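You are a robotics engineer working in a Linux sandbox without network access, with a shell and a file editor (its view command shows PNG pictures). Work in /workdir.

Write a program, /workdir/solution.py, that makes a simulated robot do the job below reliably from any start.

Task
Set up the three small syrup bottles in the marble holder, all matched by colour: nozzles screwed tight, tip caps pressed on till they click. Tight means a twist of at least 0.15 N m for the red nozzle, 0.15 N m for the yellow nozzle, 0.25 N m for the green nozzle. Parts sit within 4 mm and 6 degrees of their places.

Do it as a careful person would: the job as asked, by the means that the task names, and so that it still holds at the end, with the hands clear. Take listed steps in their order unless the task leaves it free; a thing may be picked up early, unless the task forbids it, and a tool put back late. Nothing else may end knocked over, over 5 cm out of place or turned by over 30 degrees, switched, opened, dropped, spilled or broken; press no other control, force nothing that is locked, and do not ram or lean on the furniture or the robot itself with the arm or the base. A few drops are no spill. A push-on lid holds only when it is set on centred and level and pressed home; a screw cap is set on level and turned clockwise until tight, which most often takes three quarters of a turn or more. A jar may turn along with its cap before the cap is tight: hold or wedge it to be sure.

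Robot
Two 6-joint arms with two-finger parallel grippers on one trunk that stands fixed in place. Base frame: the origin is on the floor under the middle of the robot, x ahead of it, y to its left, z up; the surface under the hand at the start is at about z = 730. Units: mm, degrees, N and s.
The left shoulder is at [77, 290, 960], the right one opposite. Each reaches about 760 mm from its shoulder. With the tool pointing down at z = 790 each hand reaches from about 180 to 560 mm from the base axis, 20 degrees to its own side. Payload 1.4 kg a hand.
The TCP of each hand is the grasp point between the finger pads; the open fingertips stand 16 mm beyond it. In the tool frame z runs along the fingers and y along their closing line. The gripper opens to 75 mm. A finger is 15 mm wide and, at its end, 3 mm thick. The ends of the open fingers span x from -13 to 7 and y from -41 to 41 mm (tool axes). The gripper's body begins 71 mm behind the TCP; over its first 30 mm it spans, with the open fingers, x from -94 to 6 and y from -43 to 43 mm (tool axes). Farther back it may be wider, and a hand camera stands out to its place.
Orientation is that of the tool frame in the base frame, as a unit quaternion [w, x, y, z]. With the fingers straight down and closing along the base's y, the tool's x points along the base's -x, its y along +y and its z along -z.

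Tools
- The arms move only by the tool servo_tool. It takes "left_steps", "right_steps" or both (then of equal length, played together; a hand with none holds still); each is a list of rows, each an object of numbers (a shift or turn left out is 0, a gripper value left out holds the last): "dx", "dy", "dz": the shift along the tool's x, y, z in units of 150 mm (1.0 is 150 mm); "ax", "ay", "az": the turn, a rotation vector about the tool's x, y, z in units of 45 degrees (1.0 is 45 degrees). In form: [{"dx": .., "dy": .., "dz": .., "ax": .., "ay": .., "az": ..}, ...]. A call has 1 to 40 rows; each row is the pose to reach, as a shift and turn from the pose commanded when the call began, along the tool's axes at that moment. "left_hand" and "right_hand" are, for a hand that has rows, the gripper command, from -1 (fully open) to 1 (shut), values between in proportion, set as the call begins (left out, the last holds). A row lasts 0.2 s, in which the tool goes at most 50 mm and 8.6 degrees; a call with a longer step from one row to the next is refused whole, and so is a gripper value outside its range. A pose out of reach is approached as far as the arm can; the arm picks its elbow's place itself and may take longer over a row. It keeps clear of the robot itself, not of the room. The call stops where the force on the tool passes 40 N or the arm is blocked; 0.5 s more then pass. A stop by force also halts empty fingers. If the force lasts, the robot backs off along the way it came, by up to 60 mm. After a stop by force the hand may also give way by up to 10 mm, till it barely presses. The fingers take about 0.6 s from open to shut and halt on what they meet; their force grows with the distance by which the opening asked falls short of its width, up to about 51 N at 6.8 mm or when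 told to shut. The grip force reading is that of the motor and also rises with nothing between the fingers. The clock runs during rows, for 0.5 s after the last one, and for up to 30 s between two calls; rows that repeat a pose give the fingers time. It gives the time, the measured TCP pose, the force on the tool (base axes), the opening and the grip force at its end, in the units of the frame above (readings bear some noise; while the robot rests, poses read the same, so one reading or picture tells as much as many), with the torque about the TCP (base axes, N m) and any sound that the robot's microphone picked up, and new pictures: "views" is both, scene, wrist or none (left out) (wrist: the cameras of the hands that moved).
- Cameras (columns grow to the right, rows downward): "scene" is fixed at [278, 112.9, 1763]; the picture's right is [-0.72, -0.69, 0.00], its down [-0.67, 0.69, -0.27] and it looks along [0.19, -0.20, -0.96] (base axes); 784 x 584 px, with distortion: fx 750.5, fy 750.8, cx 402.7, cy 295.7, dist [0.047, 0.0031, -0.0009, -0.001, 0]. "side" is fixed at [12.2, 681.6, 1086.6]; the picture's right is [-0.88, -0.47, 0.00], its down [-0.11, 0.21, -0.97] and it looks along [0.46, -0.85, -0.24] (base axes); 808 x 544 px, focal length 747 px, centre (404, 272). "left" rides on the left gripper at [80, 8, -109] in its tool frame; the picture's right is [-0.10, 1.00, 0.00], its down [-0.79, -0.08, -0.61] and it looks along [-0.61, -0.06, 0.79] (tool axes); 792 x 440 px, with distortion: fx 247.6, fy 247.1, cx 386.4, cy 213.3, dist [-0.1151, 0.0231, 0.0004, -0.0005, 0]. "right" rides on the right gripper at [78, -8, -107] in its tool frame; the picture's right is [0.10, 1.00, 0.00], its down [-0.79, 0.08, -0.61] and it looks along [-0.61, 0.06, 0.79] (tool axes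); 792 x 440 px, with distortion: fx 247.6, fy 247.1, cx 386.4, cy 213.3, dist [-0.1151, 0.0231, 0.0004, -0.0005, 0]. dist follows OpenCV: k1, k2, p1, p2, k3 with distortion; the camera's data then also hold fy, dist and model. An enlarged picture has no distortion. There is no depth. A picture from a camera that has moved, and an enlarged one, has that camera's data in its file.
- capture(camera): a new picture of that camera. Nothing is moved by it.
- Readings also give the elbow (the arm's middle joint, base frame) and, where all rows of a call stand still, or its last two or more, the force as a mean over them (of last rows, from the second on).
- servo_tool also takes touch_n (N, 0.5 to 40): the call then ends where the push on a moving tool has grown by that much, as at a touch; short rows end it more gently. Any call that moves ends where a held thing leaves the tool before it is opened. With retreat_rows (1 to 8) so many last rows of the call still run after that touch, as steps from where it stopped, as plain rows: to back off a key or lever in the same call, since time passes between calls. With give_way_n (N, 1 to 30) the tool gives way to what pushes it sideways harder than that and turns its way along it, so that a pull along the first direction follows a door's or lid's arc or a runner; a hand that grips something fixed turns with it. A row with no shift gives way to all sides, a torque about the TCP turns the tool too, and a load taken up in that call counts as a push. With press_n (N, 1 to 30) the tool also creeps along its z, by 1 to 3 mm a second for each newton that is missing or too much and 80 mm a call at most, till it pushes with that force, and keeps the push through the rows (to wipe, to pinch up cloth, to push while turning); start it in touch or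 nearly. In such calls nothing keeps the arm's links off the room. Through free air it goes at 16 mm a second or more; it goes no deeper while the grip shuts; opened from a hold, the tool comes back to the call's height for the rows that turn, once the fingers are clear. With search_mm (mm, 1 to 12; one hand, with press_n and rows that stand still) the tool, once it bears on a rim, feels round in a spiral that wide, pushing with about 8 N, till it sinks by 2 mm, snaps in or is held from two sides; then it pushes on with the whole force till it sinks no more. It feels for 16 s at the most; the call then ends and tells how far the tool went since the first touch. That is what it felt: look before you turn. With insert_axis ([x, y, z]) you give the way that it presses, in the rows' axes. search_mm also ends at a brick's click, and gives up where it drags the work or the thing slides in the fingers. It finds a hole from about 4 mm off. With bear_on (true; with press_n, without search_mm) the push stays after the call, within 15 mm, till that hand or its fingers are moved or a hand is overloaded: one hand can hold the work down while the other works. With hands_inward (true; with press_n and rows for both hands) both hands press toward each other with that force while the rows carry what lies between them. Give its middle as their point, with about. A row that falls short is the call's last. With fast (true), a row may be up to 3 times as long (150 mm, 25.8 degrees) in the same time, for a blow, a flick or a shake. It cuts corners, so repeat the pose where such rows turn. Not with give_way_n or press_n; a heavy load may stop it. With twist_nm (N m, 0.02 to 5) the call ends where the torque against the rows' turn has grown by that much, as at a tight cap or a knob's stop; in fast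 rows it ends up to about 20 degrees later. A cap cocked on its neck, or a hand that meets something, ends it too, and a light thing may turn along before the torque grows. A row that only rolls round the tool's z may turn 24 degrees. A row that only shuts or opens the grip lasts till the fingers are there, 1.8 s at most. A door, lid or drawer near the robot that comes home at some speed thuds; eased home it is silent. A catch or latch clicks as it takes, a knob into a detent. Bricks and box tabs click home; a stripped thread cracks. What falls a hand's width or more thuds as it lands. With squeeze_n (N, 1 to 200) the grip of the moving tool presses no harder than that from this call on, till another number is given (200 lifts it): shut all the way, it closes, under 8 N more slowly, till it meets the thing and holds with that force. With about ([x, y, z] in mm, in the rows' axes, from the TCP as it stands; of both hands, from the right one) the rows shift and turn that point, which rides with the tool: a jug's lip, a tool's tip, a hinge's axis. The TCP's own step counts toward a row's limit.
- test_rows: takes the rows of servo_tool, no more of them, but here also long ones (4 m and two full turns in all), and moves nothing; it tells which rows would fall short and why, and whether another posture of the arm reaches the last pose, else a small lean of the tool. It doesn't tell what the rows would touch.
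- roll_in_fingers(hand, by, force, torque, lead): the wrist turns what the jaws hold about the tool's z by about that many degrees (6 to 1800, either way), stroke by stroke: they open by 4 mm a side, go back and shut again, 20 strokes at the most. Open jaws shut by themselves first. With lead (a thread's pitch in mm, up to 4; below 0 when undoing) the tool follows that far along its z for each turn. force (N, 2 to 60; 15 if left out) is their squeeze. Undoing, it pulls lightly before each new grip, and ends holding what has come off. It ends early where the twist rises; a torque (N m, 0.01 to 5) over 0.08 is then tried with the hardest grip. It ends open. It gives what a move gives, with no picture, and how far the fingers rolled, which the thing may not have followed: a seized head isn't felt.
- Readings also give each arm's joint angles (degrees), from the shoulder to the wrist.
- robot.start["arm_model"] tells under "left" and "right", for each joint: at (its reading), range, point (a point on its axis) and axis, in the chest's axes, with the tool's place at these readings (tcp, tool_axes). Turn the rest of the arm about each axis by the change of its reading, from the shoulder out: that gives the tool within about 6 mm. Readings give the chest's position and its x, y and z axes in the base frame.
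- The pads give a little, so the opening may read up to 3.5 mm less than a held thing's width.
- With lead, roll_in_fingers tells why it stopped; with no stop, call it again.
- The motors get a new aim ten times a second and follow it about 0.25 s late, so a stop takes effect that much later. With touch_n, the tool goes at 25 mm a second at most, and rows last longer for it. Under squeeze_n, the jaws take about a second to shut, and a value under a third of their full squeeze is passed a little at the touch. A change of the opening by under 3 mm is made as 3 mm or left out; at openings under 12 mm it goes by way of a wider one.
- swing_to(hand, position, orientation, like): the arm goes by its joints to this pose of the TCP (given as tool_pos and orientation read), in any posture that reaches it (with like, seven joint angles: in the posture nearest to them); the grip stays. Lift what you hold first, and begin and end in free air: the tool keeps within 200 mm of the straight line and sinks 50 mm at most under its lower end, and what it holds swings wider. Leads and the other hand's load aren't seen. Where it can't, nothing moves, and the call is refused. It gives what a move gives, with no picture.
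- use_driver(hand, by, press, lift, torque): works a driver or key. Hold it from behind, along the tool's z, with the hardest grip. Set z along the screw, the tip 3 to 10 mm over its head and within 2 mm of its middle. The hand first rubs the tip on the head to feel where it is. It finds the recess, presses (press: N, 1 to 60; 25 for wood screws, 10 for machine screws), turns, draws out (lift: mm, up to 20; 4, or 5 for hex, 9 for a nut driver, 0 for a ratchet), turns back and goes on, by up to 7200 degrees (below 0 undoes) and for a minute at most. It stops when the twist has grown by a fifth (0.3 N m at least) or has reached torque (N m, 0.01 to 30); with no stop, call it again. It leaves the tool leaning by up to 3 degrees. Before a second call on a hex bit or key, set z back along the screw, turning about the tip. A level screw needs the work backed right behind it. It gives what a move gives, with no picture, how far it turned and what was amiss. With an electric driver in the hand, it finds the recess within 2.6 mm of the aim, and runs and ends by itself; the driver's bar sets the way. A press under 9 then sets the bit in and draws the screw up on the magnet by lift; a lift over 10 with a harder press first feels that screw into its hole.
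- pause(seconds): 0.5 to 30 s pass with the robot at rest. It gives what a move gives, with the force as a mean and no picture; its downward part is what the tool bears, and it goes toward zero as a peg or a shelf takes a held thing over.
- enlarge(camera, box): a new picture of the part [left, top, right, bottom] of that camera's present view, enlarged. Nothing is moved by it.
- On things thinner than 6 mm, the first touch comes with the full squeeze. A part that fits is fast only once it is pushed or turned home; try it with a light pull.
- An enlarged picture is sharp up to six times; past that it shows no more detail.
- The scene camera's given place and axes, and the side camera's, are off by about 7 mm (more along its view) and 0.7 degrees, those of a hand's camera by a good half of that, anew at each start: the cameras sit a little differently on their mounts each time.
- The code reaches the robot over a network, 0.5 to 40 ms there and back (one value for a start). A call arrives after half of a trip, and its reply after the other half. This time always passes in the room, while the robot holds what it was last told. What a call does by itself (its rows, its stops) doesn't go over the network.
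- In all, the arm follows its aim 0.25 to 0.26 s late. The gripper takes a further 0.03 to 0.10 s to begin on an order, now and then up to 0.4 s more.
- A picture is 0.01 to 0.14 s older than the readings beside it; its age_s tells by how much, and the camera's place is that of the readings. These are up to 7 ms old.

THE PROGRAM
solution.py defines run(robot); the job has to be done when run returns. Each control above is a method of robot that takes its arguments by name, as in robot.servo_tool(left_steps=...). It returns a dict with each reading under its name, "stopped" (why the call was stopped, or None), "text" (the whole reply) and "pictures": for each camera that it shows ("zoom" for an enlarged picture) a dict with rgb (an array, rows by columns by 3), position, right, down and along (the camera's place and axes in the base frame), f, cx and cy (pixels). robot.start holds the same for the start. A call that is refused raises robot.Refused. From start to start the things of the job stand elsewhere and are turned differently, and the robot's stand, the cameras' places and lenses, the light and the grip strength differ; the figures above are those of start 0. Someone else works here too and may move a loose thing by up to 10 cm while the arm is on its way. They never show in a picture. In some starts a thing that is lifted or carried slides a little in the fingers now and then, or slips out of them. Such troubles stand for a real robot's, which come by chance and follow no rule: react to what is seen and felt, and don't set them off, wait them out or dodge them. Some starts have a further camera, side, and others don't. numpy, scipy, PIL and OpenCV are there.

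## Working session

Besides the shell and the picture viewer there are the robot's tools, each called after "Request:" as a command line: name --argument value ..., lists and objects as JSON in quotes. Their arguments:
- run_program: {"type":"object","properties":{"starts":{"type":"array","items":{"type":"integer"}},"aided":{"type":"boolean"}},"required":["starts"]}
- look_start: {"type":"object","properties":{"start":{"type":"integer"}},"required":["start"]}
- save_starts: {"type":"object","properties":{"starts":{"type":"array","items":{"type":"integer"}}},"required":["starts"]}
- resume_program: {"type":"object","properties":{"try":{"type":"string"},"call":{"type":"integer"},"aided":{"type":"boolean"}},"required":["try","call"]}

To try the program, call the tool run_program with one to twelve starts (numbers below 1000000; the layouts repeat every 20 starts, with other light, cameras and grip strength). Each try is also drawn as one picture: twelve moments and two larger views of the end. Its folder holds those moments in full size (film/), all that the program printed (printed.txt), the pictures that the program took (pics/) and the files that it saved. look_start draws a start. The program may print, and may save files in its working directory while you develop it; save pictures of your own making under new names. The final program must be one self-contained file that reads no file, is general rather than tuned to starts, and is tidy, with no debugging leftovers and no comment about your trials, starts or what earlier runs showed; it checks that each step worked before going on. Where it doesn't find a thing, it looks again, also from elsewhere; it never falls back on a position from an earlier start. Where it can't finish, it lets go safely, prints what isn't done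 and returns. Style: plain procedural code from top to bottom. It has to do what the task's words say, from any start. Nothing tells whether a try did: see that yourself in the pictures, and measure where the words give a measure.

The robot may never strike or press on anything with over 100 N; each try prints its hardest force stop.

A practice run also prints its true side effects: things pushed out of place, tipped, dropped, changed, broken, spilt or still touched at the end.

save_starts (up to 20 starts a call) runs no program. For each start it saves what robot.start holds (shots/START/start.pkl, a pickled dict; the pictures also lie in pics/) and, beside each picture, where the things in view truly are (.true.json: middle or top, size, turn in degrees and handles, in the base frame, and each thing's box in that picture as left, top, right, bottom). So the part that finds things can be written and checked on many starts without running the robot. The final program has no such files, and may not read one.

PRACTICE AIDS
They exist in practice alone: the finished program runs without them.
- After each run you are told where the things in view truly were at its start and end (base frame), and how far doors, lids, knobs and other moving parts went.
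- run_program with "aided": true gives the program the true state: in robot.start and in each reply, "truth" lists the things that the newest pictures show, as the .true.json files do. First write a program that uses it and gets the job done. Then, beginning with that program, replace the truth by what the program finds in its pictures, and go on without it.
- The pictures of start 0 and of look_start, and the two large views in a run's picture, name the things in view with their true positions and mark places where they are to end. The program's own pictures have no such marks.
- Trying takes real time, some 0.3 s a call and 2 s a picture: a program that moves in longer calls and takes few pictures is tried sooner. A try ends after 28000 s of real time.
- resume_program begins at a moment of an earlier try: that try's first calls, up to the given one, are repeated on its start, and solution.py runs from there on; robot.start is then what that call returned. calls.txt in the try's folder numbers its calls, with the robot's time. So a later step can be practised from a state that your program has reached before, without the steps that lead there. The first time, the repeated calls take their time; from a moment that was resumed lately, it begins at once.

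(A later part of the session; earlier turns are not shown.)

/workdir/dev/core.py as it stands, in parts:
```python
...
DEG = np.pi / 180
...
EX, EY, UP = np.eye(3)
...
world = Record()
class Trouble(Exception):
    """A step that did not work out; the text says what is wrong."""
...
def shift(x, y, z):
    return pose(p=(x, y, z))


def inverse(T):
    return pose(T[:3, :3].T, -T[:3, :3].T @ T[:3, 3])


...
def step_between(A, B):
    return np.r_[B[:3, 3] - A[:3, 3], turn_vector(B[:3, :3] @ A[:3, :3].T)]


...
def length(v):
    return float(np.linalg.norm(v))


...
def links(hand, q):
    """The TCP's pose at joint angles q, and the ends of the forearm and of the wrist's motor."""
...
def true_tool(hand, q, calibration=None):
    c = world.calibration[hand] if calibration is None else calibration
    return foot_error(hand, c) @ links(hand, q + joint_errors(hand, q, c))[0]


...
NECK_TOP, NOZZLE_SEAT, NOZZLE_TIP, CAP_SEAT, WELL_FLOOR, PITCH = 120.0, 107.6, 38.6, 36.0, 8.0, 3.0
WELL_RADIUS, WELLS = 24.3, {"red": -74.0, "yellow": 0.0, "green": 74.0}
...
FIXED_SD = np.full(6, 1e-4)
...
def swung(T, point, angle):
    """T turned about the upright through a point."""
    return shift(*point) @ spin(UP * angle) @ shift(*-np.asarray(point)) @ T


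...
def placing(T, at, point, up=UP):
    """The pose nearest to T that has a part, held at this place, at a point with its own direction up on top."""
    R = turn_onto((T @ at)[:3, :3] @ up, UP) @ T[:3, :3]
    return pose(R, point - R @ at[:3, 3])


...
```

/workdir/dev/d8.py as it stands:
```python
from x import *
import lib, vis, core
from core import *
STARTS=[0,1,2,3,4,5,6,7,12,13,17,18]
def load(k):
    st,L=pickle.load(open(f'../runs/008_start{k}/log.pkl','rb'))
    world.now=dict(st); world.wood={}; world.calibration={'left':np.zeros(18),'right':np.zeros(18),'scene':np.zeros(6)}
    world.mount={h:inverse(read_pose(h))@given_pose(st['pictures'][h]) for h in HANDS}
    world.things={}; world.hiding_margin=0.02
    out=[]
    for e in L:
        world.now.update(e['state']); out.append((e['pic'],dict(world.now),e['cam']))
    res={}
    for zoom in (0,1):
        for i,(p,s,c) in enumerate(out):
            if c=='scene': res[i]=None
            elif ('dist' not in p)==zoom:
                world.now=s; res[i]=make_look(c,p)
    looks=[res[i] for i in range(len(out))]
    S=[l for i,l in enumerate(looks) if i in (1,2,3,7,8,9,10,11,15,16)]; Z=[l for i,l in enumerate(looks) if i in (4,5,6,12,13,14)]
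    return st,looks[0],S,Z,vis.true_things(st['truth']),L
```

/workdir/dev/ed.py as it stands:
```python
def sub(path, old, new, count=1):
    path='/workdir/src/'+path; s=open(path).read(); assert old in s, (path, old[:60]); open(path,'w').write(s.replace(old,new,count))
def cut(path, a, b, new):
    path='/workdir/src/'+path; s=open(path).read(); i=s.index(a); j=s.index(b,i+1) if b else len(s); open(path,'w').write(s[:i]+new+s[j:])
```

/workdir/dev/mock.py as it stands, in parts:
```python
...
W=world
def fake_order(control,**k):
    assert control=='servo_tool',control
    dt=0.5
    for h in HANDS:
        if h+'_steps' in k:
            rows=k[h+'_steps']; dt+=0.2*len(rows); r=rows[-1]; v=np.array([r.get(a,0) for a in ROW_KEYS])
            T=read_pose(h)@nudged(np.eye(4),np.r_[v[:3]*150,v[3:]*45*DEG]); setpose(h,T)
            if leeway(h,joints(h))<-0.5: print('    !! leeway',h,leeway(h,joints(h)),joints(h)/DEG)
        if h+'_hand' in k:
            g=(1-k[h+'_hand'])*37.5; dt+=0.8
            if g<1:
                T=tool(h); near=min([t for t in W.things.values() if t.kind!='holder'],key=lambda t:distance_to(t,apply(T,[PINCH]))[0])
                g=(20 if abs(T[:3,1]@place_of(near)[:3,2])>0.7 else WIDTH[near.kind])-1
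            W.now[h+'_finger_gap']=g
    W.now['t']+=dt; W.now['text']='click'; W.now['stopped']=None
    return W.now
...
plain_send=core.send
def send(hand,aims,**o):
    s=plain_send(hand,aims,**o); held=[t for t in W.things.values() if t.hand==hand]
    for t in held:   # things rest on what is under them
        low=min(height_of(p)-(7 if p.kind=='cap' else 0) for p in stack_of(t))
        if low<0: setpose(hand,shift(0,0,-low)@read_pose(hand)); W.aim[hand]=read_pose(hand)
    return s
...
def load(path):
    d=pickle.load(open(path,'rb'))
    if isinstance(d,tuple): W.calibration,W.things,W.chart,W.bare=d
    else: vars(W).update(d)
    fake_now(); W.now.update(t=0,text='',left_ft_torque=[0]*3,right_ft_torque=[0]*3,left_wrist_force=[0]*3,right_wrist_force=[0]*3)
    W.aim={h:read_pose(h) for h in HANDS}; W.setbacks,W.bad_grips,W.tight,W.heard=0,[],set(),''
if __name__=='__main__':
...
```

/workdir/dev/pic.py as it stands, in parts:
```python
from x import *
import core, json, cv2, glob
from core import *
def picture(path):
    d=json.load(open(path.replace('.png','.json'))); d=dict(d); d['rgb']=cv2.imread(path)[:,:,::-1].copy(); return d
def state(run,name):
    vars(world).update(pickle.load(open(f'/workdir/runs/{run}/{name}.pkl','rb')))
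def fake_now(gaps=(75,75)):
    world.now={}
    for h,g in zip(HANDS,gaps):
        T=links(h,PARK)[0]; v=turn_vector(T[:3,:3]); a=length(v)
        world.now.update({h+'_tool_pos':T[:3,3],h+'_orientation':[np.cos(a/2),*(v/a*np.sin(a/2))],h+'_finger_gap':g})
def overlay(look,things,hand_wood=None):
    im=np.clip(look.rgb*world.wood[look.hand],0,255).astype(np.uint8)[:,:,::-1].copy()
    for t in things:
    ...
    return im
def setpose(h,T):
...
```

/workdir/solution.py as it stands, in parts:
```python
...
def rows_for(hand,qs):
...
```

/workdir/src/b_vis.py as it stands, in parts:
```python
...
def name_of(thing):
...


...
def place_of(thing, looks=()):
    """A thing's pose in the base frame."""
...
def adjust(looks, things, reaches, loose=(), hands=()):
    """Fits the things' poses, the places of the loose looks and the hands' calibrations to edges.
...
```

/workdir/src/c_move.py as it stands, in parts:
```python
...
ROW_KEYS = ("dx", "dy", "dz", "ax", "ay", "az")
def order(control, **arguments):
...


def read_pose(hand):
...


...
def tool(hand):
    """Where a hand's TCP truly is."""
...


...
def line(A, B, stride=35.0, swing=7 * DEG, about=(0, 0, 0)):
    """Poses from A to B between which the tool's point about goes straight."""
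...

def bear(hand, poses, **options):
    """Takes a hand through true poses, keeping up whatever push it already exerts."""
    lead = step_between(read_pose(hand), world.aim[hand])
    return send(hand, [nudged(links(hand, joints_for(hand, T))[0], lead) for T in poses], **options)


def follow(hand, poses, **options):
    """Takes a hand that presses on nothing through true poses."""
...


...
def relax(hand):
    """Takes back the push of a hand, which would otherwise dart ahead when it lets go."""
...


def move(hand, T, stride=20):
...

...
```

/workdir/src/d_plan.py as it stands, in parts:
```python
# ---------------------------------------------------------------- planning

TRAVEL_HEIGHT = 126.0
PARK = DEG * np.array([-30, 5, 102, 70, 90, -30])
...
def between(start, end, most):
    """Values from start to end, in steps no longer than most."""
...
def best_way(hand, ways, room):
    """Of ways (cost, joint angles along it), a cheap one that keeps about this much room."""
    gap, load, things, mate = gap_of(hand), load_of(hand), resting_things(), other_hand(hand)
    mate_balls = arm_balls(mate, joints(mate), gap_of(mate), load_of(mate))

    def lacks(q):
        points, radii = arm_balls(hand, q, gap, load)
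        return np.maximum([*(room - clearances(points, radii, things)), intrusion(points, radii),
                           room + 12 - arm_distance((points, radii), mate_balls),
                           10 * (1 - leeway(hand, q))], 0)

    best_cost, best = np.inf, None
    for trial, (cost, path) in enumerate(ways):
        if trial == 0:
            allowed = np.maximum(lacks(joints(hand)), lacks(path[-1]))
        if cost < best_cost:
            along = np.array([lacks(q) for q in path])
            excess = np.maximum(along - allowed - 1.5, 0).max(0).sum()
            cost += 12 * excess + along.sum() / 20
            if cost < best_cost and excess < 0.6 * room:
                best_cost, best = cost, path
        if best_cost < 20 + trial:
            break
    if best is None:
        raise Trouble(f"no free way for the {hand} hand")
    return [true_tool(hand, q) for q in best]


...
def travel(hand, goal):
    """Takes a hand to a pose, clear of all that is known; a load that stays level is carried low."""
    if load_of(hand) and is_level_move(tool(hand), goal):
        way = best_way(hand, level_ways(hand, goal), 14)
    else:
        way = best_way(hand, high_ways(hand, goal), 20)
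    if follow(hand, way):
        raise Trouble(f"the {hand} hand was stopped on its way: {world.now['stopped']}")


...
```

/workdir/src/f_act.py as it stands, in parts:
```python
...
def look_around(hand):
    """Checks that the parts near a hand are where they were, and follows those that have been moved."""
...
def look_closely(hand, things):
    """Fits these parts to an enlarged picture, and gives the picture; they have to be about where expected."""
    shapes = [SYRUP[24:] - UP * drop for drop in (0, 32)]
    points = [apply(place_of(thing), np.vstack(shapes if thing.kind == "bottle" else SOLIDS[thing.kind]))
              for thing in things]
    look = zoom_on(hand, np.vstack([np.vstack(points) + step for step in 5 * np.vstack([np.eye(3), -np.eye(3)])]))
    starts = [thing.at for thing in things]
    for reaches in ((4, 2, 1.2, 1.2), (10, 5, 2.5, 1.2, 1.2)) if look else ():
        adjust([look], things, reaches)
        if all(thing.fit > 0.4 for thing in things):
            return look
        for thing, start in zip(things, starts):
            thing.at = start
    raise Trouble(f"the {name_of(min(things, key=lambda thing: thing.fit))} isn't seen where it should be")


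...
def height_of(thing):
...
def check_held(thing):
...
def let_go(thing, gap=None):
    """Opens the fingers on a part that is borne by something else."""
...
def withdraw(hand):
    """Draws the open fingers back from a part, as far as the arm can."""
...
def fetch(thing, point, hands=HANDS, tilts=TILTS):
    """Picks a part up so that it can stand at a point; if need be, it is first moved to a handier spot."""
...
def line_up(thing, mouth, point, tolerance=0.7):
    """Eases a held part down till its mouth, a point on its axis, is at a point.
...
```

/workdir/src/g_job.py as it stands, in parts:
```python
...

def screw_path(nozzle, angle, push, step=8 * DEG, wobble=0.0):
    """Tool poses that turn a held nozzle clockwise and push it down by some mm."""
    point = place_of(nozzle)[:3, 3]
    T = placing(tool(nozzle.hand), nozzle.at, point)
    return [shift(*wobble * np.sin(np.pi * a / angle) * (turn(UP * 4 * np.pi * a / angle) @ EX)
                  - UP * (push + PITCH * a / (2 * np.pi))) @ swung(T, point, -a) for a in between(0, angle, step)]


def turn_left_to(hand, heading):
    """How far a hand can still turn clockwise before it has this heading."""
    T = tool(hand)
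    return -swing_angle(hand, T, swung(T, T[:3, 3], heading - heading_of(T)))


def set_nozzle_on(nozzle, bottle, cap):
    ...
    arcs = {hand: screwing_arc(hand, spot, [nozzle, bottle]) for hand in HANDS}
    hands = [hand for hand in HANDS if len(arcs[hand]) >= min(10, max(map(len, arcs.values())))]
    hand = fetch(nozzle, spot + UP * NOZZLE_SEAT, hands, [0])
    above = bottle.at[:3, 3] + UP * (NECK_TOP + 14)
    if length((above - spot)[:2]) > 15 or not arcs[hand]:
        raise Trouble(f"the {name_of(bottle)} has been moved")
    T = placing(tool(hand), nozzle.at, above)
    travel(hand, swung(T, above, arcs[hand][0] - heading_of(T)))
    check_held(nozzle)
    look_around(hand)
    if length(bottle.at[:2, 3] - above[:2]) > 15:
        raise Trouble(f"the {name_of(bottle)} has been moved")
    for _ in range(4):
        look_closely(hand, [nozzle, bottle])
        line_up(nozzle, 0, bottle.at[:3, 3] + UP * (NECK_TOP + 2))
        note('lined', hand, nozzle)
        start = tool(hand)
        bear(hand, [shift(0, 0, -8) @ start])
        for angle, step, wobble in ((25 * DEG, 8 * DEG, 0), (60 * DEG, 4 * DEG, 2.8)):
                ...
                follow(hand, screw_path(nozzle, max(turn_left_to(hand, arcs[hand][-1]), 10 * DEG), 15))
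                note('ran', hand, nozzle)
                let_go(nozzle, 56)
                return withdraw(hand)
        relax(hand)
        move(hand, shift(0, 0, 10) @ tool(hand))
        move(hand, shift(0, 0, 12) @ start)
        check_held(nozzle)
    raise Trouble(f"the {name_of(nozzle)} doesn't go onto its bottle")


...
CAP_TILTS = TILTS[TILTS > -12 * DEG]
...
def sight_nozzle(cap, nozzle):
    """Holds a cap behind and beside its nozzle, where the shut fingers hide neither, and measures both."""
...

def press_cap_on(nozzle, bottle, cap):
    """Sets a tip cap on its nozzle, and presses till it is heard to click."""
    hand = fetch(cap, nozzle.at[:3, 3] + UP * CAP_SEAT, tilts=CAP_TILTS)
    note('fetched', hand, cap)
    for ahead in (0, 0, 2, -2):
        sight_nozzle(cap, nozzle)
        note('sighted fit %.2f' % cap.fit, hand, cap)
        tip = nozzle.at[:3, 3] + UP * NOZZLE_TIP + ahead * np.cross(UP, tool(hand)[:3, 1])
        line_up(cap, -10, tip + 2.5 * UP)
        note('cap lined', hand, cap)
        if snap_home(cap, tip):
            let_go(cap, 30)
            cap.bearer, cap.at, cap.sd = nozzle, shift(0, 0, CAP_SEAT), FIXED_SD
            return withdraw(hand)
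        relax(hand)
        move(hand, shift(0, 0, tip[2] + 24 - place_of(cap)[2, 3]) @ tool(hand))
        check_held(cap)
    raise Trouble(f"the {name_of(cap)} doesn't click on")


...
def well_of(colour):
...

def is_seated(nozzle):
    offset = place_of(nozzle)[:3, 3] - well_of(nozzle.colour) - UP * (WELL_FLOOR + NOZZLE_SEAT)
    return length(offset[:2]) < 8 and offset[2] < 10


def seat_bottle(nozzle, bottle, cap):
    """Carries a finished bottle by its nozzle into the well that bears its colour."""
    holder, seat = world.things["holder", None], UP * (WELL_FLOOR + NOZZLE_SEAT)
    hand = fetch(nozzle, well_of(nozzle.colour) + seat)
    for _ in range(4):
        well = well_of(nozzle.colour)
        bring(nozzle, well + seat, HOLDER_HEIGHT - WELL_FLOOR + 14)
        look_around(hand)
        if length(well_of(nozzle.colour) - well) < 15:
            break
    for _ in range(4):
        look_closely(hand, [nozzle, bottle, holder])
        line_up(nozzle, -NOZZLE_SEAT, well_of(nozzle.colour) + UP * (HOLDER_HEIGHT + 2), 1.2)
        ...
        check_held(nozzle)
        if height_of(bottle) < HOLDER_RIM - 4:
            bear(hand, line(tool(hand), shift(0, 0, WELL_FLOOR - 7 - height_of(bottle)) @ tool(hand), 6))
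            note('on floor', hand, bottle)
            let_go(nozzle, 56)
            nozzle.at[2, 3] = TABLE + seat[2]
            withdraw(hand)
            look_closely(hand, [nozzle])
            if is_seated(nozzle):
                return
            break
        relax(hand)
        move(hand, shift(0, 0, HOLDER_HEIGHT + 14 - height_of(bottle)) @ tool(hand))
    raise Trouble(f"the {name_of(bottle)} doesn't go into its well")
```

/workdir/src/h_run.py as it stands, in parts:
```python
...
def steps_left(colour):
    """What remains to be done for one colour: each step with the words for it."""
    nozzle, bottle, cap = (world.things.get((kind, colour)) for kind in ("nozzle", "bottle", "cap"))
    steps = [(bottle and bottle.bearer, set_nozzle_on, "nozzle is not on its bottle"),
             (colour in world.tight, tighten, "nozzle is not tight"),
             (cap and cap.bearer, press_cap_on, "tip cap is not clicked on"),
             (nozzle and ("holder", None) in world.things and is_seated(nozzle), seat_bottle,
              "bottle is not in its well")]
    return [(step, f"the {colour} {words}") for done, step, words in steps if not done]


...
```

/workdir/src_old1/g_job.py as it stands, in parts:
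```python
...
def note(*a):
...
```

```bash
cd /workdir; ls runs | tail -20 | tr '\n' ' '; echo; cat solution.py | head -60; grep -rh "short" runs/027*/log.txt runs/028*/log.txt runs/027*/printed.txt runs/028*/printed.txt 2>/dev/null | cut -c1-400 | head -12; ls dev/*.pkl | tr '\n' ' '
```

```text
014_start2 014_start4 015_start2 016_start2 017_start0 018_start2 019_start2 020_start2 021_start2 022_start2 023_start2 024_start2 025_start2 026_start0 026_start1 026_start4 026_start8 027_start0 028_start0 028_start21 
import sys; sys.path.insert(0,'/workdir/dev')
from x import *
import core
from core import *
def rows_for(hand,qs):
    back=inverse(read_pose(hand)); out=[]
    for q in qs:
        s=step_between(np.eye(4),back@links(hand,q)[0]); out.append(dict(zip(ROW_KEYS,map(float,np.r_[s[:3]/150,s[3:]/(45*DEG)]))))
    return out
def run(robot):
    guard(700); begin(robot); rng=np.random.default_rng(int(world.now['left_tool_pos'][0]*10)); data=[]; t0=time.time()
    for hand in HANDS: follow(hand,joint_line(hand,PARK))
    for hand in HANDS:
        q0=DEG*np.array([30,25,80,60,90,0]); follow(hand,joint_line(hand,q0)); n=0; t0=time.time()
        for trial in range(200000):
            if n>=450 or time.time()-t0>200: break
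            tilt=rng.uniform(-100,-40) if rng.random()<0.7 else rng.uniform(-40,50)
            T=shift(rng.uniform(240,460),rng.uniform(-250,250),rng.uniform(740,960))@pointing(rng.uniform(0,6.283),tilt*DEG)
            q=solve_arm(hand,T)
            if min((q-LIMITS[:,0]).min(),(LIMITS[:,1]-q).min())<2*DEG: continue
            P,r=arm_balls(hand,q,50)
            if (P[:,2]-r).min()<725 or (P[:,0]-r).min()>200: continue
            qs=between(q0,q,4*DEG)
            try: text=robot.test_rows(**{hand+'_steps':rows_for(hand,qs)})['text']
            except robot.Refused as e: continue
            data.append((hand,q0,np.array(qs),text,gap_of(hand))); n+=1
        follow(hand,joint_line(hand,PARK))
    pickle.dump(data,open('body.pkl','wb')); print(len(data))
0.3899836540222168 {'stopped': None, 'text': 'right hand would fall short: row 6, 7, 8 (row 6: the arm would meet the other arm; short by 30.0 mm and 13.0 degrees; another posture of the arm reaches the last pose)', 'right hand would fall short': 'row 6, 7, 8 (row 6: the arm would meet the other arm; short by 30.0 mm and 13.0 degrees; another posture of the arm reaches the last pose)', 'truth': [{
0.36054348945617676 {'stopped': None, 'text': 'right hand would fall short: row 5, 6, 7 (row 5: the arm would meet the other arm; short by 23.0 mm and 3.0 degrees; another posture of the arm reaches the last pose)', 'right hand would fall short': 'row 5, 6, 7 (row 5: the arm would meet the other arm; short by 23.0 mm and 3.0 degrees; another posture of the arm reaches the last pose)', 'truth': [{'
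dev/body2.pkl dev/cal0.pkl dev/cal1.pkl dev/cal12.pkl dev/cal13.pkl dev/cal17.pkl dev/cal18.pkl dev/cal2.pkl dev/cal3.pkl dev/cal4.pkl dev/cal5.pkl dev/cal6.pkl dev/cal7.pkl dev/cams.pkl dev/cams2.pkl dev/w0.pkl dev/w1.pkl dev/w12.pkl dev/w13.pkl dev/w17.pkl dev/w18.pkl dev/w2.pkl dev/w3.pkl dev/w4.pkl dev/w5.pkl dev/w6.pkl dev/w7.pkl 
```

```bash
cd /workdir; cat runs/027_start0/log.txt | cut -c1-260 | head -30; python - <<'E'
import pickle,re,collections
d=pickle.load(open('runs/028_start0/body.pkl','rb'))
c=collections.Counter(re.sub(r'[\d.]+(, \d+)*','N',x[3]) for x in d)
for k,v in c.most_common(): print(v,k)
E
```

```text
0.3899836540222168 {'stopped': None, 'text': 'right hand would fall short: row 6, 7, 8 (row 6: the arm would meet the other arm; short by 30.0 mm and 13.0 degrees; another posture of the arm reaches the last pose)', 'right hand would fall short': 'row 6, 7, 8 
0.22378873825073242 {'stopped': None, 'text': 'every row is in reach', 'every row is in reach': '', 'truth': [{'name': 'syrup holder', 'centre': [516.0, 60.0, 748.0], 'size': [230.0, 76.0, 36.0], 'yaw': 32.0, 'tilt': 0, 'foot_top_z': [730.0, 766.0]}, {'name': 
0.36054348945617676 {'stopped': None, 'text': 'right hand would fall short: row 5, 6, 7 (row 5: the arm would meet the other arm; short by 23.0 mm and 3.0 degrees; another posture of the arm reaches the last pose)', 'right hand would fall short': 'row 5, 6, 7 
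{'stopped': None, 'text': 'every row is in reach', 'every row is in reach': '', 'truth': [{'name': 'syrup holder', 'centre': [516.0, 60.0, 748.0], 'size': [230.0, 76.0, 36.0], 'yaw': 32.0, 'tilt': 0, 'foot_top_z': [730.0, 766.0]}, {'name': 'small hibiscus syru
811 every row is in reach
20 right hand would fall short: row N (row N: the arm would meet the robot's body; short by N mm and N degrees; no clear posture reaches the last pose from here; it does with the tool turned by [-NN, -N] degrees about the base axes)
16 left hand would fall short: row N (row N: the arm would meet the robot's body; short by N mm and N degrees; no clear posture reaches the last pose from here)
12 right hand would fall short: row N (row N: the arm would meet the robot's body; short by N mm and N degrees; no clear posture reaches the last pose from here)
9 left hand would fall short: row N (row N: the arm would meet the robot's body; short by N mm and N degrees; no clear posture reaches the last pose from here; it does with the tool turned by [NNN] degrees about the base axes)
8 left hand would fall short: row N (row N: the arm would meet the robot's body; short by N mm and N degrees; no clear posture reaches the last pose from here; it does with the tool turned by [-NNN] degrees about the base axes)
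6 left hand would fall short: row N (row N: the arm would meet the robot's body; short by N mm and N degrees; no clear posture reaches the last pose from here; it does with the tool turned by [-NN, -N] degrees about the base axes)
5 right hand would fall short: row N (row N: the arm would meet the robot's body; short by N mm and N degrees; no clear posture reaches the last pose from here; it does with the tool turned by [NNN] degrees about the base axes)
5 right hand would fall short: row N (row N: the arm would meet the robot's body; short by N mm and N degrees; no clear posture reaches the last pose from here; it does with the tool turned by [NN, -N] degrees about the base axes)
2 right hand would fall short: row N (row N: the arm would meet the robot's body; short by N mm and N degrees; no clear posture reaches the last pose from here; it does with the tool turned by [-NNN] degrees about the base axes)
2 right hand would fall short: row N (row N: the arm would meet the robot's body; short by N mm and N degrees; no clear posture reaches the last pose from here; it does with the tool turned by [-N, -N, -N] degrees about the base axes)
1 left hand would fall short: row N (row N: the arm would meet the robot's body; short by N mm and N degrees; no clear posture reaches the last pose from here; it does with the tool turned by [N, -NN] degrees about the base axes)
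1 left hand would fall short: row N (row N: the arm would meet the robot's body; short by N mm and N degrees; no clear posture reaches the last pose from here; it does with the tool turned by [NN, -N] degrees about the base axes)
1 right hand would fall short: row N (row N: the arm would meet the robot's body; short by N mm and N degrees; another posture of the arm reaches the last pose)
1 right hand would fall short: row N (row N: the arm would meet the robot's body; short by N mm and N degrees; no clear posture reaches the last pose from here; it does with the tool turned by [N, -NN] degrees about the base axes)
```

```bash
cd /workdir/dev; cat > e1.py <<'E'
from ed import *
cut('c_move.py','def send(hand','def bear(','''def rows_for(start, aims):
    steps = [step_between(np.eye(4), inverse(start) @ aim) for aim in aims]
    return [dict(zip(ROW_KEYS, map(float, np.r_[step[:3] / 150, step[3:] / (45 * DEG)]))) for step in steps]


def is_in_reach(hand, path):
    """Asks the robot whether an arm can pass through these joint angles."""
    aims = [links(hand, q)[0] for q in path[::-(len(path) // 40 + 1)][::-1]]
    try:
        return "short" not in order("test_rows", **{hand + "_steps": rows_for(read_pose(hand), aims)})["text"]
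    except world.robot.Refused:
        return False


def send(hand, aims, **options):
    """Commands these poses, as the motors read them, and tells why the hand was stopped, if it was."""
    ahead = []
    for aim in aims:
        ahead += line(ahead[-1] if ahead else world.aim[hand], aim, 48, 8.4 * DEG)
    while ahead:
        start = world.aim[hand]
        batch = list(takewhile(lambda aim: length(step_between(start, aim)[3:]) < 160 * DEG, ahead[:40]))
        stopped = order("servo_tool", **{hand + "_steps": rows_for(start, batch)}, **options)["stopped"]
        world.aim[hand], ahead = read_pose(hand) if stopped else batch[-1], ahead[len(batch):]
        if stopped:
            return stopped
    return None


''')
sub('d_plan.py','''            if cost < best_cost and excess < 0.6 * room:
                best_cost, best = cost, path
        if best_cost < 20 + trial:
            break
    if best is None:
        raise Trouble(f"no free way for the {hand} hand")
    return [true_tool(hand, q) for q in best]
''','''            if excess < 0.6 * room:
                best_cost = min(best_cost, cost)
                options.append((cost, path))
        if best_cost < 20 + trial:
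            break
    if not options:
        raise Trouble(f"no free way for the {hand} hand")
    return [true_tool(hand, q) for q in best]
''') if False else None
sub('d_plan.py','''            if cost < best_cost and excess < 0.6 * room:
                best_cost, best = cost, path
''','''            if cost < best_cost and excess < 0.6 * room and is_in_reach(hand, path):
                best_cost, best = cost, path
''')
sub('d_plan.py','''    if follow(hand, way):
        raise Trouble(f"the {hand} hand was stopped on its way: {world.now['stopped']}")
''','''    if follow(hand, way) or length((tool(hand) - goal)[:3, 3]) > 25:
        raise Trouble(f"the {hand} hand was stopped on its way: {world.now['stopped'] or 'out of reach'}")
''')
cut('f_act.py','    starts = [thing.at for thing in things]\n    for reaches','\n\n# -----------','''    starts, free, results = [thing.at for thing in things], [thing for thing in things if not thing.bearer], []
    for reaches in ((4, 2, 1.2, 1.2), (10, 5, 2.5, 1.2, 1.2)) if look else ():
        adjust([look], things, reaches)
        fit = min(thing.fit * (1.5 if thing.kind == "holder" else 1) for thing in free)
        results.append((fit, [thing.at for thing in things]))
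        for thing, start in zip(things, starts):
            thing.at = start
        if fit > 0.75 and all(thing.kind != "holder" for thing in things):
            break
    fit, places = max(results, key=lambda result: result[0], default=(0, starts))
    if fit < 0.4:
        raise Trouble(f"the {name_of(min(free, key=lambda thing: thing.fit))} isn't seen where it should be")
    for thing, place in zip(things, places):
        thing.at = place
    return look
''')
cut('g_job.py','def screw_path','def turn_left_to','''def screw_path(nozzle, angle, push, step=8 * DEG):
    """Tool poses that turn a held nozzle clockwise and push it down by some mm."""
    point = place_of(nozzle)[:3, 3]
    T = placing(tool(nozzle.hand), nozzle.at, point)
    return [shift(0, 0, -push - PITCH * a / (2 * np.pi)) @ swung(T, point, -a) for a in between(0, angle, step)]


def aims_off(hand, distance):
    """Where to aim, try after try: twice at the very spot, then this far to each side of it."""
    across = tool(hand)[:3, 1] * (1 - UP)
    return [distance * way for way in (0 * UP, 0 * UP, np.cross(UP, across), np.cross(across, UP), across, -across)]


''')
cut('g_job.py','''    check_held(nozzle)
    look_around(hand)
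    if length(bottle.at[:2, 3] - above[:2]) > 15:''','''    raise Trouble(f"the {name_of(nozzle)} doesn't go onto''','''    for offset in aims_off(hand, 1.8):
        check_held(nozzle)
        look_around(hand)
        if length(bottle.at[:2, 3] - above[:2]) > 25:
            raise Trouble(f"the {name_of(bottle)} has been moved")
        look_closely(hand, [nozzle, bottle])
        line_up(nozzle, 0, bottle.at[:3, 3] + UP * (NECK_TOP + 2) + offset)
        note('lined', hand, nozzle)
        start = tool(hand)
        bear(hand, [shift(0, 0, -8) @ start])
        bear(hand, screw_path(nozzle, 30 * DEG, 5))
        note('turned', hand, nozzle)
        check_held(nozzle)
        if height_of(nozzle) < NECK_TOP - 4.5:
            bottle.bearer, bottle.at, bottle.sd = nozzle, shift(0, 0, -NOZZLE_SEAT - 3), FIXED_SD
            nozzle.origin = place_of(nozzle)
            relax(hand)
            follow(hand, screw_path(nozzle, max(turn_left_to(hand, arcs[hand][-1]), 10 * DEG), 15))
            note('ran', hand, nozzle)
            let_go(nozzle, 56)
            return withdraw(hand)
        relax(hand)
        move(hand, shift(0, 0, 10) @ tool(hand))
        move(hand, shift(0, 0, 12) @ start)
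''')
cut('g_job.py','def press_cap_on','        note(\'cap lined\'','''def hover_over(cap, nozzle):
    """Brings a cap over its nozzle's tip, and measures the nozzle from there if enough of it shows."""
    hand, sighted = cap.hand, nozzle.at
    move(hand, placing(tool(hand), cap.at, sighted[:3, 3] + UP * (NOZZLE_TIP + 24.5)))
    with suppress(Trouble):
        look_closely(hand, [nozzle])
    if length((nozzle.at - sighted)[:3, 3]) > 4:
        nozzle.at = sighted


def press_cap_on(nozzle, bottle, cap):
    """Sets a tip cap on its nozzle, and presses till it is heard to click."""
    hand = fetch(cap, nozzle.at[:3, 3] + UP * CAP_SEAT, tilts=CAP_TILTS)
    note('fetched', hand, cap)
    for attempt in range(6):
        sight_nozzle(cap, nozzle)
        note('sighted fit %.2f' % cap.fit, hand, cap)
        hover_over(cap, nozzle)
        tip = nozzle.at[:3, 3] + UP * NOZZLE_TIP + aims_off(hand, 2.2)[attempt]
        line_up(cap, -10, tip + 2.5 * UP)
''')
cut('g_job.py','def is_seated','def seat_bottle','''def confirm_seat(nozzle):
    """Tells whether a nozzle stands where the well of its colour puts it; from then on the holder bears it."""
    holder, seat = world.things["holder", None], shift(WELLS[nozzle.colour], 0, WELL_FLOOR + NOZZLE_SEAT)
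    offset = (nozzle.at - holder.at @ seat)[:3, 3]
    if length(offset[:2]) < 12 and offset[2] < 10:
        nozzle.bearer, nozzle.at, nozzle.sd = holder, seat, FIXED_SD
    return nozzle.bearer is holder


''')
sub('g_job.py','''    hand = fetch(nozzle, well_of(nozzle.colour) + seat)
''','''    if confirm_seat(nozzle):
        return
    hand = fetch(nozzle, well_of(nozzle.colour) + seat)
''')
sub('g_job.py','if is_seated(nozzle):','if confirm_seat(nozzle):')
sub('h_run.py','''             (nozzle and ("holder", None) in world.things and is_seated(nozzle), seat_bottle,
              "bottle is not in its well")]''','''             (nozzle and nozzle.bearer, seat_bottle, "bottle is not in its well")]''')
E
python e1.py && cd .. && sh dev/build.sh && cd dev && python - <<'E'
s=open('mock.py').read()
s=s.replace("    assert control=='servo_tool',control\n","    if control=='test_rows': return {'text':'ok'}\n    assert control=='servo_tool',control\n")
s=s.replace("    W.aim={h:read_pose","    if not hasattr(W,'wide_chart') or W.__dict__.get('wc_src') is not None or 'wide_chart' not in (d if isinstance(d,dict) else {}): W.wide_chart=cv2.dilate(np.float32(W.chart),np.ones((11,11)))\n    W.robot=Record(Refused=KeyError)\n    W.aim={h:read_pose")
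open('mock.py','w').write(s)
E
grep -n "w%d.pkl\|w{.*pkl" *.py | head
```

```text
t14.py:22:    pickle.dump((world.calibration,world.things,world.chart,world.bare),open(f'w{k}.pkl','wb'))
t19.py:4:    c,th,ch=pickle.load(open(f'w{k}.pkl','rb'))
```

```bash
cd /workdir/dev; cat t14.py; ls ../runs/026_start8/*.pkl | head -3; python - <<'E'
import json
for k in range(20):
    t=json.load(open(f'/workdir/shots/{k}/pics/'+[f for f in __import__('os').listdir(f'/workdir/shots/{k}/pics') if 'scene' in f and 'true' in f][0]))
    t=t if isinstance(t,list) else t.get('things',t)
    from x import NAMES
    d={NAMES.get(x['name']):x for x in t}
    print(k,' '.join('%s%s(%d,%d%s)'%((kk[1] or '-')[0],kk[0][0].upper(),*d[kk]['centre'][:2],(' y%d'%d[kk]['yaw'] if kk[0]=='holder' else ' st' if kk[0]=='cap' and d[kk]['centre'][2]>738.5 else '')) for kk in sorted([q for q in d if q],key=lambda q:(q[0],q[1] or ''))))
E
```

```text
from d8 import *
import cProfile,pstats
def report(k,S,tr):
    keys=[q for q in world.things if q[0]!='cap']
    A=np.array([world.things[q].at[:2,3] for q in keys]); B=np.array([tr[q[0],q[1] or 'white'][1][:2] for q in keys])
    ok=np.linalg.norm(A-B,axis=1)<40; A,B=A[ok],B[ok]
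    a,b=A-A.mean(0),B-B.mean(0); th=np.arctan2((a[:,0]*b[:,1]-a[:,1]*b[:,0]).sum(),(a*b).sum()); G=turn(UP*th)[:2,:2]
    out=[]
    for q,(R,p) in tr.items():
        t=world.things.get((q[0],None if q[1]=='white' else q[1]))
        if t is None: out.append('%s%s MISSING'%(q[1][0],q[0][0])); continue
        e=G@(t.at[:2,3]-A.mean(0))+B.mean(0)-p[:2]; ax=0 if q[0]=='holder' else 2
        ang=np.degrees(np.arccos(np.clip(t.at[:3,ax]@R[:,ax],-1,1)))
        out.append('%s%s %.1f/%.2f'%(q[1][0],q[0][0],length(e),t.fit)+('/%.0f°'%ang if q[0] in('cap','holder') else ''))
    print(k,' '.join(out),flush=True)
if __name__=='__main__':
  for k in map(int,sys.argv[1:]):
    st,sc,S,Z,tr,L=load(k); t0=time.time()
    pr=cProfile.Profile(); pr.enable() if k==100 else 0
    make_sense_of(S,[z for z in Z if z.gap>70]); chart_table(S); pr.disable()
    print('%.0fs'%(time.time()-t0),'lab %.1f'%(label_evidence(S,world.things['holder',None]) if ('holder',None) in world.things else 0),end=' '); report(k,S,tr)
    pickle.dump((world.calibration,world.things,world.chart,world.bare),open(f'w{k}.pkl','wb'))
    if k==100: pstats.Stats(pr).sort_stats('cumtime').print_stats(22)
../runs/026_start8/c1.pkl
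../runs/026_start8/c10.pkl
../runs/026_start8/c11.pkl
0 gB(537,222) rB(348,172) yB(416,265) gC(457,-78) rC(484,-183) yC(565,-159) -H(516,60 y32) gN(398,-132) rN(576,-260) yN(331,-96)
1 gB(514,170) rB(402,140) yB(370,238) gC(462,-190 st) rC(441,-317) yC(400,-235) -H(553,-55 y-88) gN(448,-132) rN(459,-244) yN(315,-224)
2 gB(592,169) rB(426,118) yB(526,290) gC(587,-197) rC(312,-287) yC(636,-243) -H(565,0 y95) gN(458,-235) rN(423,-166) yN(378,-274)
3 gB(513,167) rB(442,158) yB(488,271) gC(732,-109) rC(392,-172) yC(533,-81) -H(601,67 y91) gN(474,-60) rN(501,-168) yN(493,25)
4 gB(476,225) rB(364,140) yB(528,357) gC(660,-100) rC(444,-62) yC(731,-181) -H(636,55 y71) gN(394,28) rN(528,-186) yN(518,18)
5 gB(574,170) rB(444,160) yB(434,260) gC(685,-188) rC(431,-147) yC(621,-212) -H(639,-3 y-105) gN(486,-229) rN(501,-313) yN(472,-88)
6 gB(480,233) rB(348,212) yB(456,365) gC(591,-127) rC(398,-135) yC(461,-145) -H(508,10 y-10) gN(316,13) rN(505,-231) yN(324,-137)
7 gB(513,213) rB(362,148) yB(505,343) gC(681,-142) rC(392,-194) yC(607,-61) -H(538,36 y-173) gN(472,-94) rN(467,-198) yN(535,-177)
8 gB(439,115) rB(341,130) yB(542,140) gC(616,-105) rC(402,-319) yC(514,-322) -H(480,-36 y179) gN(487,-200) rN(317,-233) yN(349,-128)
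9 gB(571,59) rB(451,123) yB(434,268) gC(576,-49) rC(374,-70) yC(574,-162) -H(672,-14 y-92) gN(483,-107) rN(502,-210) yN(369,-16)
10 gB(420,161) rB(267,165) yB(352,228) gC(463,-83) rC(358,-212) yC(515,-161) -H(472,47 y-9) gN(385,-54) rN(300,-210) yN(399,-143)
11 gB(415,206) rB(298,137) yB(509,222) gC(468,-189) rC(341,-151) yC(295,-230) -H(475,1 y-61) gN(408,-175) rN(347,-66) yN(213,-82)
12 gB(609,315) rB(389,276) yB(521,423) gC(548,-87 st) rC(391,-36) yC(625,-74) -H(550,157 y-1) gN(545,-12) rN(486,-100) yN(470,44)
13 gB(489,-1) rB(383,143) yB(510,235) gC(646,-217) rC(361,-181) yC(460,-146) -H(629,-62 y-88) gN(523,-77) rN(363,-341) yN(486,-274)
14 gB(281,126) rB(295,203) yB(458,424) gC(494,-62) rC(212,-45) yC(408,-143) -H(503,109 y-83) gN(330,-17) rN(427,-65) yN(378,48)
15 gB(459,267) rB(367,155) yB(557,370) gC(637,-43) rC(387,-55) yC(451,-135) -H(545,74 y-20) gN(449,-56) rN(372,-193) yN(318,59)
16 gB(444,288) rB(347,215) yB(490,397) gC(502,-59) rC(431,-197) yC(570,-125) -H(502,68 y-16) gN(448,-54) rN(498,-218) yN(320,19)
17 gB(531,325) rB(306,333) yB(517,418) gC(519,-4) rC(351,-185) yC(674,-67) -H(494,108 y-22) gN(606,-74) rN(478,-162) yN(395,-94)
18 gB(490,108) rB(367,183) yB(357,304) gC(596,26) rC(397,-135) yC(610,-30) -H(611,182 y91) gN(502,-138) rN(500,-52) yN(401,1)
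19 gB(471,196) rB(339,148) yB(548,363) gC(482,-47) rC(409,-211) yC(571,-131) -H(565,68 y-163) gN(429,-45) rN(480,-212) yN(371,-13)
```

```bash
cd /workdir/dev; (timeout 250 python t14.py 0 1 2 3 4 5 > o1.txt 2>&1; timeout 300 python mock.py 0 w0.pkl w1.pkl w2.pkl w3.pkl w4.pkl w5.pkl > m1.txt 2>&1) & (timeout 250 python t14.py 6 7 12 13 17 18 > o2.txt 2>&1; timeout 300 python mock.py 0 w6.pkl w7.pkl w12.pkl w13.pkl w17.pkl w18.pkl > m2.txt 2>&1); wait; cut -c1-200 o1.txt o2.txt | tail -4; cat m1.txt m2.txt
```

```text
16s lab 4.7 12 wh 0.4/0.84/0° rb 0.3/0.76 yb 0.4/0.77 gb 0.3/0.75 rn 0.6/0.97 rc 0.1/0.96/179° yn 0.4/0.93 yc 0.4/0.93/176° gn 0.6/0.98 gc 0.1/0.90/0°
11s lab -6.9 13 wh 0.6/0.82/180° rb 0.6/0.73 yb 0.5/0.70 gb 0.2/0.80 rn 0.3/0.92 rc 0.4/0.86/178° yn 0.2/0.87 yc 0.4/0.94/1° gn 0.4/0.97 gc 0.8/0.94/0°
16s lab -5.5 17 wh 0.2/0.86/180° rb 0.8/0.79 yb 0.6/0.70 gb 0.0/0.77 rn 0.6/0.98 rc 1.4/0.91/0° yn 0.6/0.92 yc 1.1/0.85/176° gn 0.5/0.96 gc 0.5/0.90/179°
15s lab 2.2 18 wh 0.3/0.75/0° rb 0.6/0.70 yb 1.4/0.68 gb 0.2/0.76 rn 0.6/0.98 rc 1.6/0.85/178° yn 0.7/0.94 yc 0.6/0.81/176° gn 0.8/0.94 gc 0.3/0.94/179°
== w0.pkl holder [517.  56.] 32
   green B:l t-0 h11 MOVE bottle->(300,60) N:r t0 h135 hold r arc5 c48 C:r t-5 N:l t25 h51 | cpu 20 robot 175
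   yellow B:l t-0 h11 MOVE bottle->(300,40) N:r t0 h135 hold r arc5 c31 C:r t-0 h9 MOVE cap->(380,-120) C:r t-5 N:l t20 h50 | cpu 17 robot 192
   red B:l t-0 h11 MOVE bottle->(320,-100) N:r t-0 h135 hold r arc5 c20 C:r t25 N:r t20 h50 | cpu 14 robot 154
== w1.pkl holder [548. -48.] 93
   red B:l t-0 h10 MOVE bottle->(380,0) N:r t0 h134 hold l arc6 c18 C:r t35 N:r t-15 h49 | cpu 21 robot 170
   yellow B:l t-0 h11 MOVE bottle->(380,0) N:r t-0 h135 hold l arc6 c18 C:r t35 N:r t-25 h49 | cpu 16 robot 173
   green B:l t-0 h9 MOVE bottle->(380,0) N:r t0 h134 hold l arc6 c18 C:r t-0 h156 N:l t25 h49 | cpu 23 robot 182
== w2.pkl holder [558.   1.] 95
   red B:l t0 h10 MOVE bottle->(380,0) N:r t-0 h134 hold l arc6 c16 C:r t-5 N:r t25 h50 | cpu 9 robot 171
   yellow B:l t0 h10 MOVE bottle->(380,0) N:r t-0 h134 hold l arc6 c16 C:r t20 h9 MOVE cap->(360,-160) C:r t-5 N:r t30 h50 | cpu 11 robot 211
   green B:l t-15 h10 MOVE bottle->(380,0) N:r t-0 h134 hold l arc6 c16 C:r t35 N:l t25 h50 | cpu 8 robot 185
== w3.pkl holder [603.  67.] 91
   red B:l t-0 h10 MOVE bottle->(360,0) N:r t0 h134 hold r arc5 c21 C:r t-10 N:l t40 h50 | cpu 10 robot 164
   yellow B:l t-0 h10 MOVE bottle->(360,0) N:l t-0 h134 hold r arc5 c21 C:r t25 h9 MOVE cap->(400,-160) C:r t-5 N:l t30 h50 | cpu 11 robot 202
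   green B:l t-0 h10 MOVE bottle->(360,0) N:r t0 h134 hold l arc5 c20 TROUBLE press_cap_on the green cap can't be taken the right way round
== w4.pkl holder [629.  52.] 71
   green B:l t25 h24 MOVE bottle->(340,-180) N:r t-0 h134 hold l arc5 c22 C:r t40 h9 MOVE cap->(340,-60) C:l t35 N:l t40 h49 | cpu 23 robot 225
   yellow B:l t-0 h9 MOVE bottle->(380,20) N:l t0 h133 hold l arc6 c16 C:r t50 h9 MOVE cap->(420,-240) C:r t35 N:l t40 h49 | cpu 19 robot 190
   red B:l t-0 h10 MOVE bottle->(420,60) N:r t5 h10 MOVE nozzle->(340,-20) N:l t0 h134 hold r arc6 c18 C:r t-0 N:l t45 h50 | cpu 19 robot 203
== w5.pkl holder [638.   2.] 75
   green B:l t15 h10 MOVE bottle->(380,0) N:r t0 h134 hold l arc6 c17 TROUBLE press_cap_on no free way for the left hand
== w6.pkl holder [514.   8.] 170
   red B:l t-0 h10 MOVE bottle->(400,120) N:r t0 h24 MOVE nozzle->(360,-60) N:l t-0 h134 hold r arc6 c19 C:r t0 N:l t35 h50 | cpu 20 robot 197
   yellow B:l t-0 h10 MOVE bottle->(400,120) N:l t-0 h134 hold r arc6 c19 C:r t0 N:l t20 h50 | cpu 13 robot 168
   green B:l t20 h47 MOVE bottle->(420,-120) N:r t0 h134 hold l arc5 c19 C:r t25 N:r t15 h50 | cpu 12 robot 173
== w7.pkl holder [539.  41.] 7
   green B:l t0 h24 MOVE bottle->(340,-60) N:r t0 h134 hold r arc5 c21 C:r t45 h47 MOVE cap->(340,40) C:r t35 N:r t50 h50 | cpu 13 robot 207
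   yellow B:l t0 h18 MOVE bottle->(340,-60) N:r t0 h134 hold r arc5 c21 C:r t35 h9 MOVE cap->(440,-100) C:l t30 N:l t25 h50 | cpu 14 robot 201
   red B:l t0 h10 MOVE bottle->(340,-60) N:r t0 h134 hold r arc5 c21 C:l t35 N:r t20 h50 | cpu 8 robot 171
== w12.pkl holder [557. 155.] -1
   green B:l t25 h47 MOVE bottle->(380,20) N:r t20 h9 MOVE nozzle->(420,-200) N:r t0 h133 hold l arc6 c13 C:r t0 h156 N:l t35 h49 | cpu 25 robot 206
   yellow B:l t-0 h47 MOVE bottle->(360,40) N:l t0 h133 hold l arc7 c22 C:r t30 h8 MOVE cap->(420,-220) C:r t-5 N:l t20 h49 | cpu 29 robot 190
   red B:l t0 h10 MOVE bottle->(300,120) N:r t0 h10 MOVE nozzle->(300,0) N:l t0 h134 hold l arc5 c21 C:r t35 N:l t5 h50 | cpu 16 robot 199
== w13.pkl holder [633. -67.] 92
   red B:l t0 h11 MOVE bottle->(380,-20) N:r t0 h135 hold r arc6 c14 C:r t-5 N:r t35 h50 | cpu 17 robot 160
   yellow B:l t0 h10 MOVE bottle->(380,-20) N:r t0 h134 hold r arc6 c14 C:r t35 N:r t40 h50 | cpu 18 robot 172
   green B:l t-10 h10 MOVE bottle->(380,0) N:r t-0 h134 hold r arc6 c17 C:r t30 h8 MOVE cap->(420,-220) C:r t35 N:l t45 h50 | cpu 14 robot 207
== w17.pkl holder [497. 107.] 158
   red B:l t-0 h10 MOVE bottle->(380,20) N:r t0 h24 MOVE nozzle->(300,-60) N:l t-0 h134 hold l arc7 c17 C:r t-5 N:l t25 h50 | cpu 15 robot 201
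   yellow B:l t-0 h47 MOVE bottle->(380,20) N:l t-0 h133 hold l arc7 c17 C:r t45 h9 MOVE cap->(420,-200) C:r t35 N:l t10 h50 | cpu 16 robot 193
   green B:l t-0 h47 MOVE bottle->(380,0) N:r t30 h9 MOVE nozzle->(400,-140) N:r t0 h134 hold r arc6 c17 C:l t20 h54 MOVE cap->(400,-140) C:l t35 N:l t-0 h50 | cpu 14 robot 224
== w18.pkl holder [617. 182.] 91
   red B:l t0 h11 MOVE bottle->(360,60) N:l t25 h57 MOVE nozzle->(400,180) N:l t0 h135 hold l arc5 c21 C:r t35 N:l t35 h50 | cpu 23 robot 188
   yellow B:l t0 h10 MOVE bottle->(320,100) N:l t0 h134 hold l arc5 c21 C:l t40 N:l t30 h50 | cpu 16 robot 160
```

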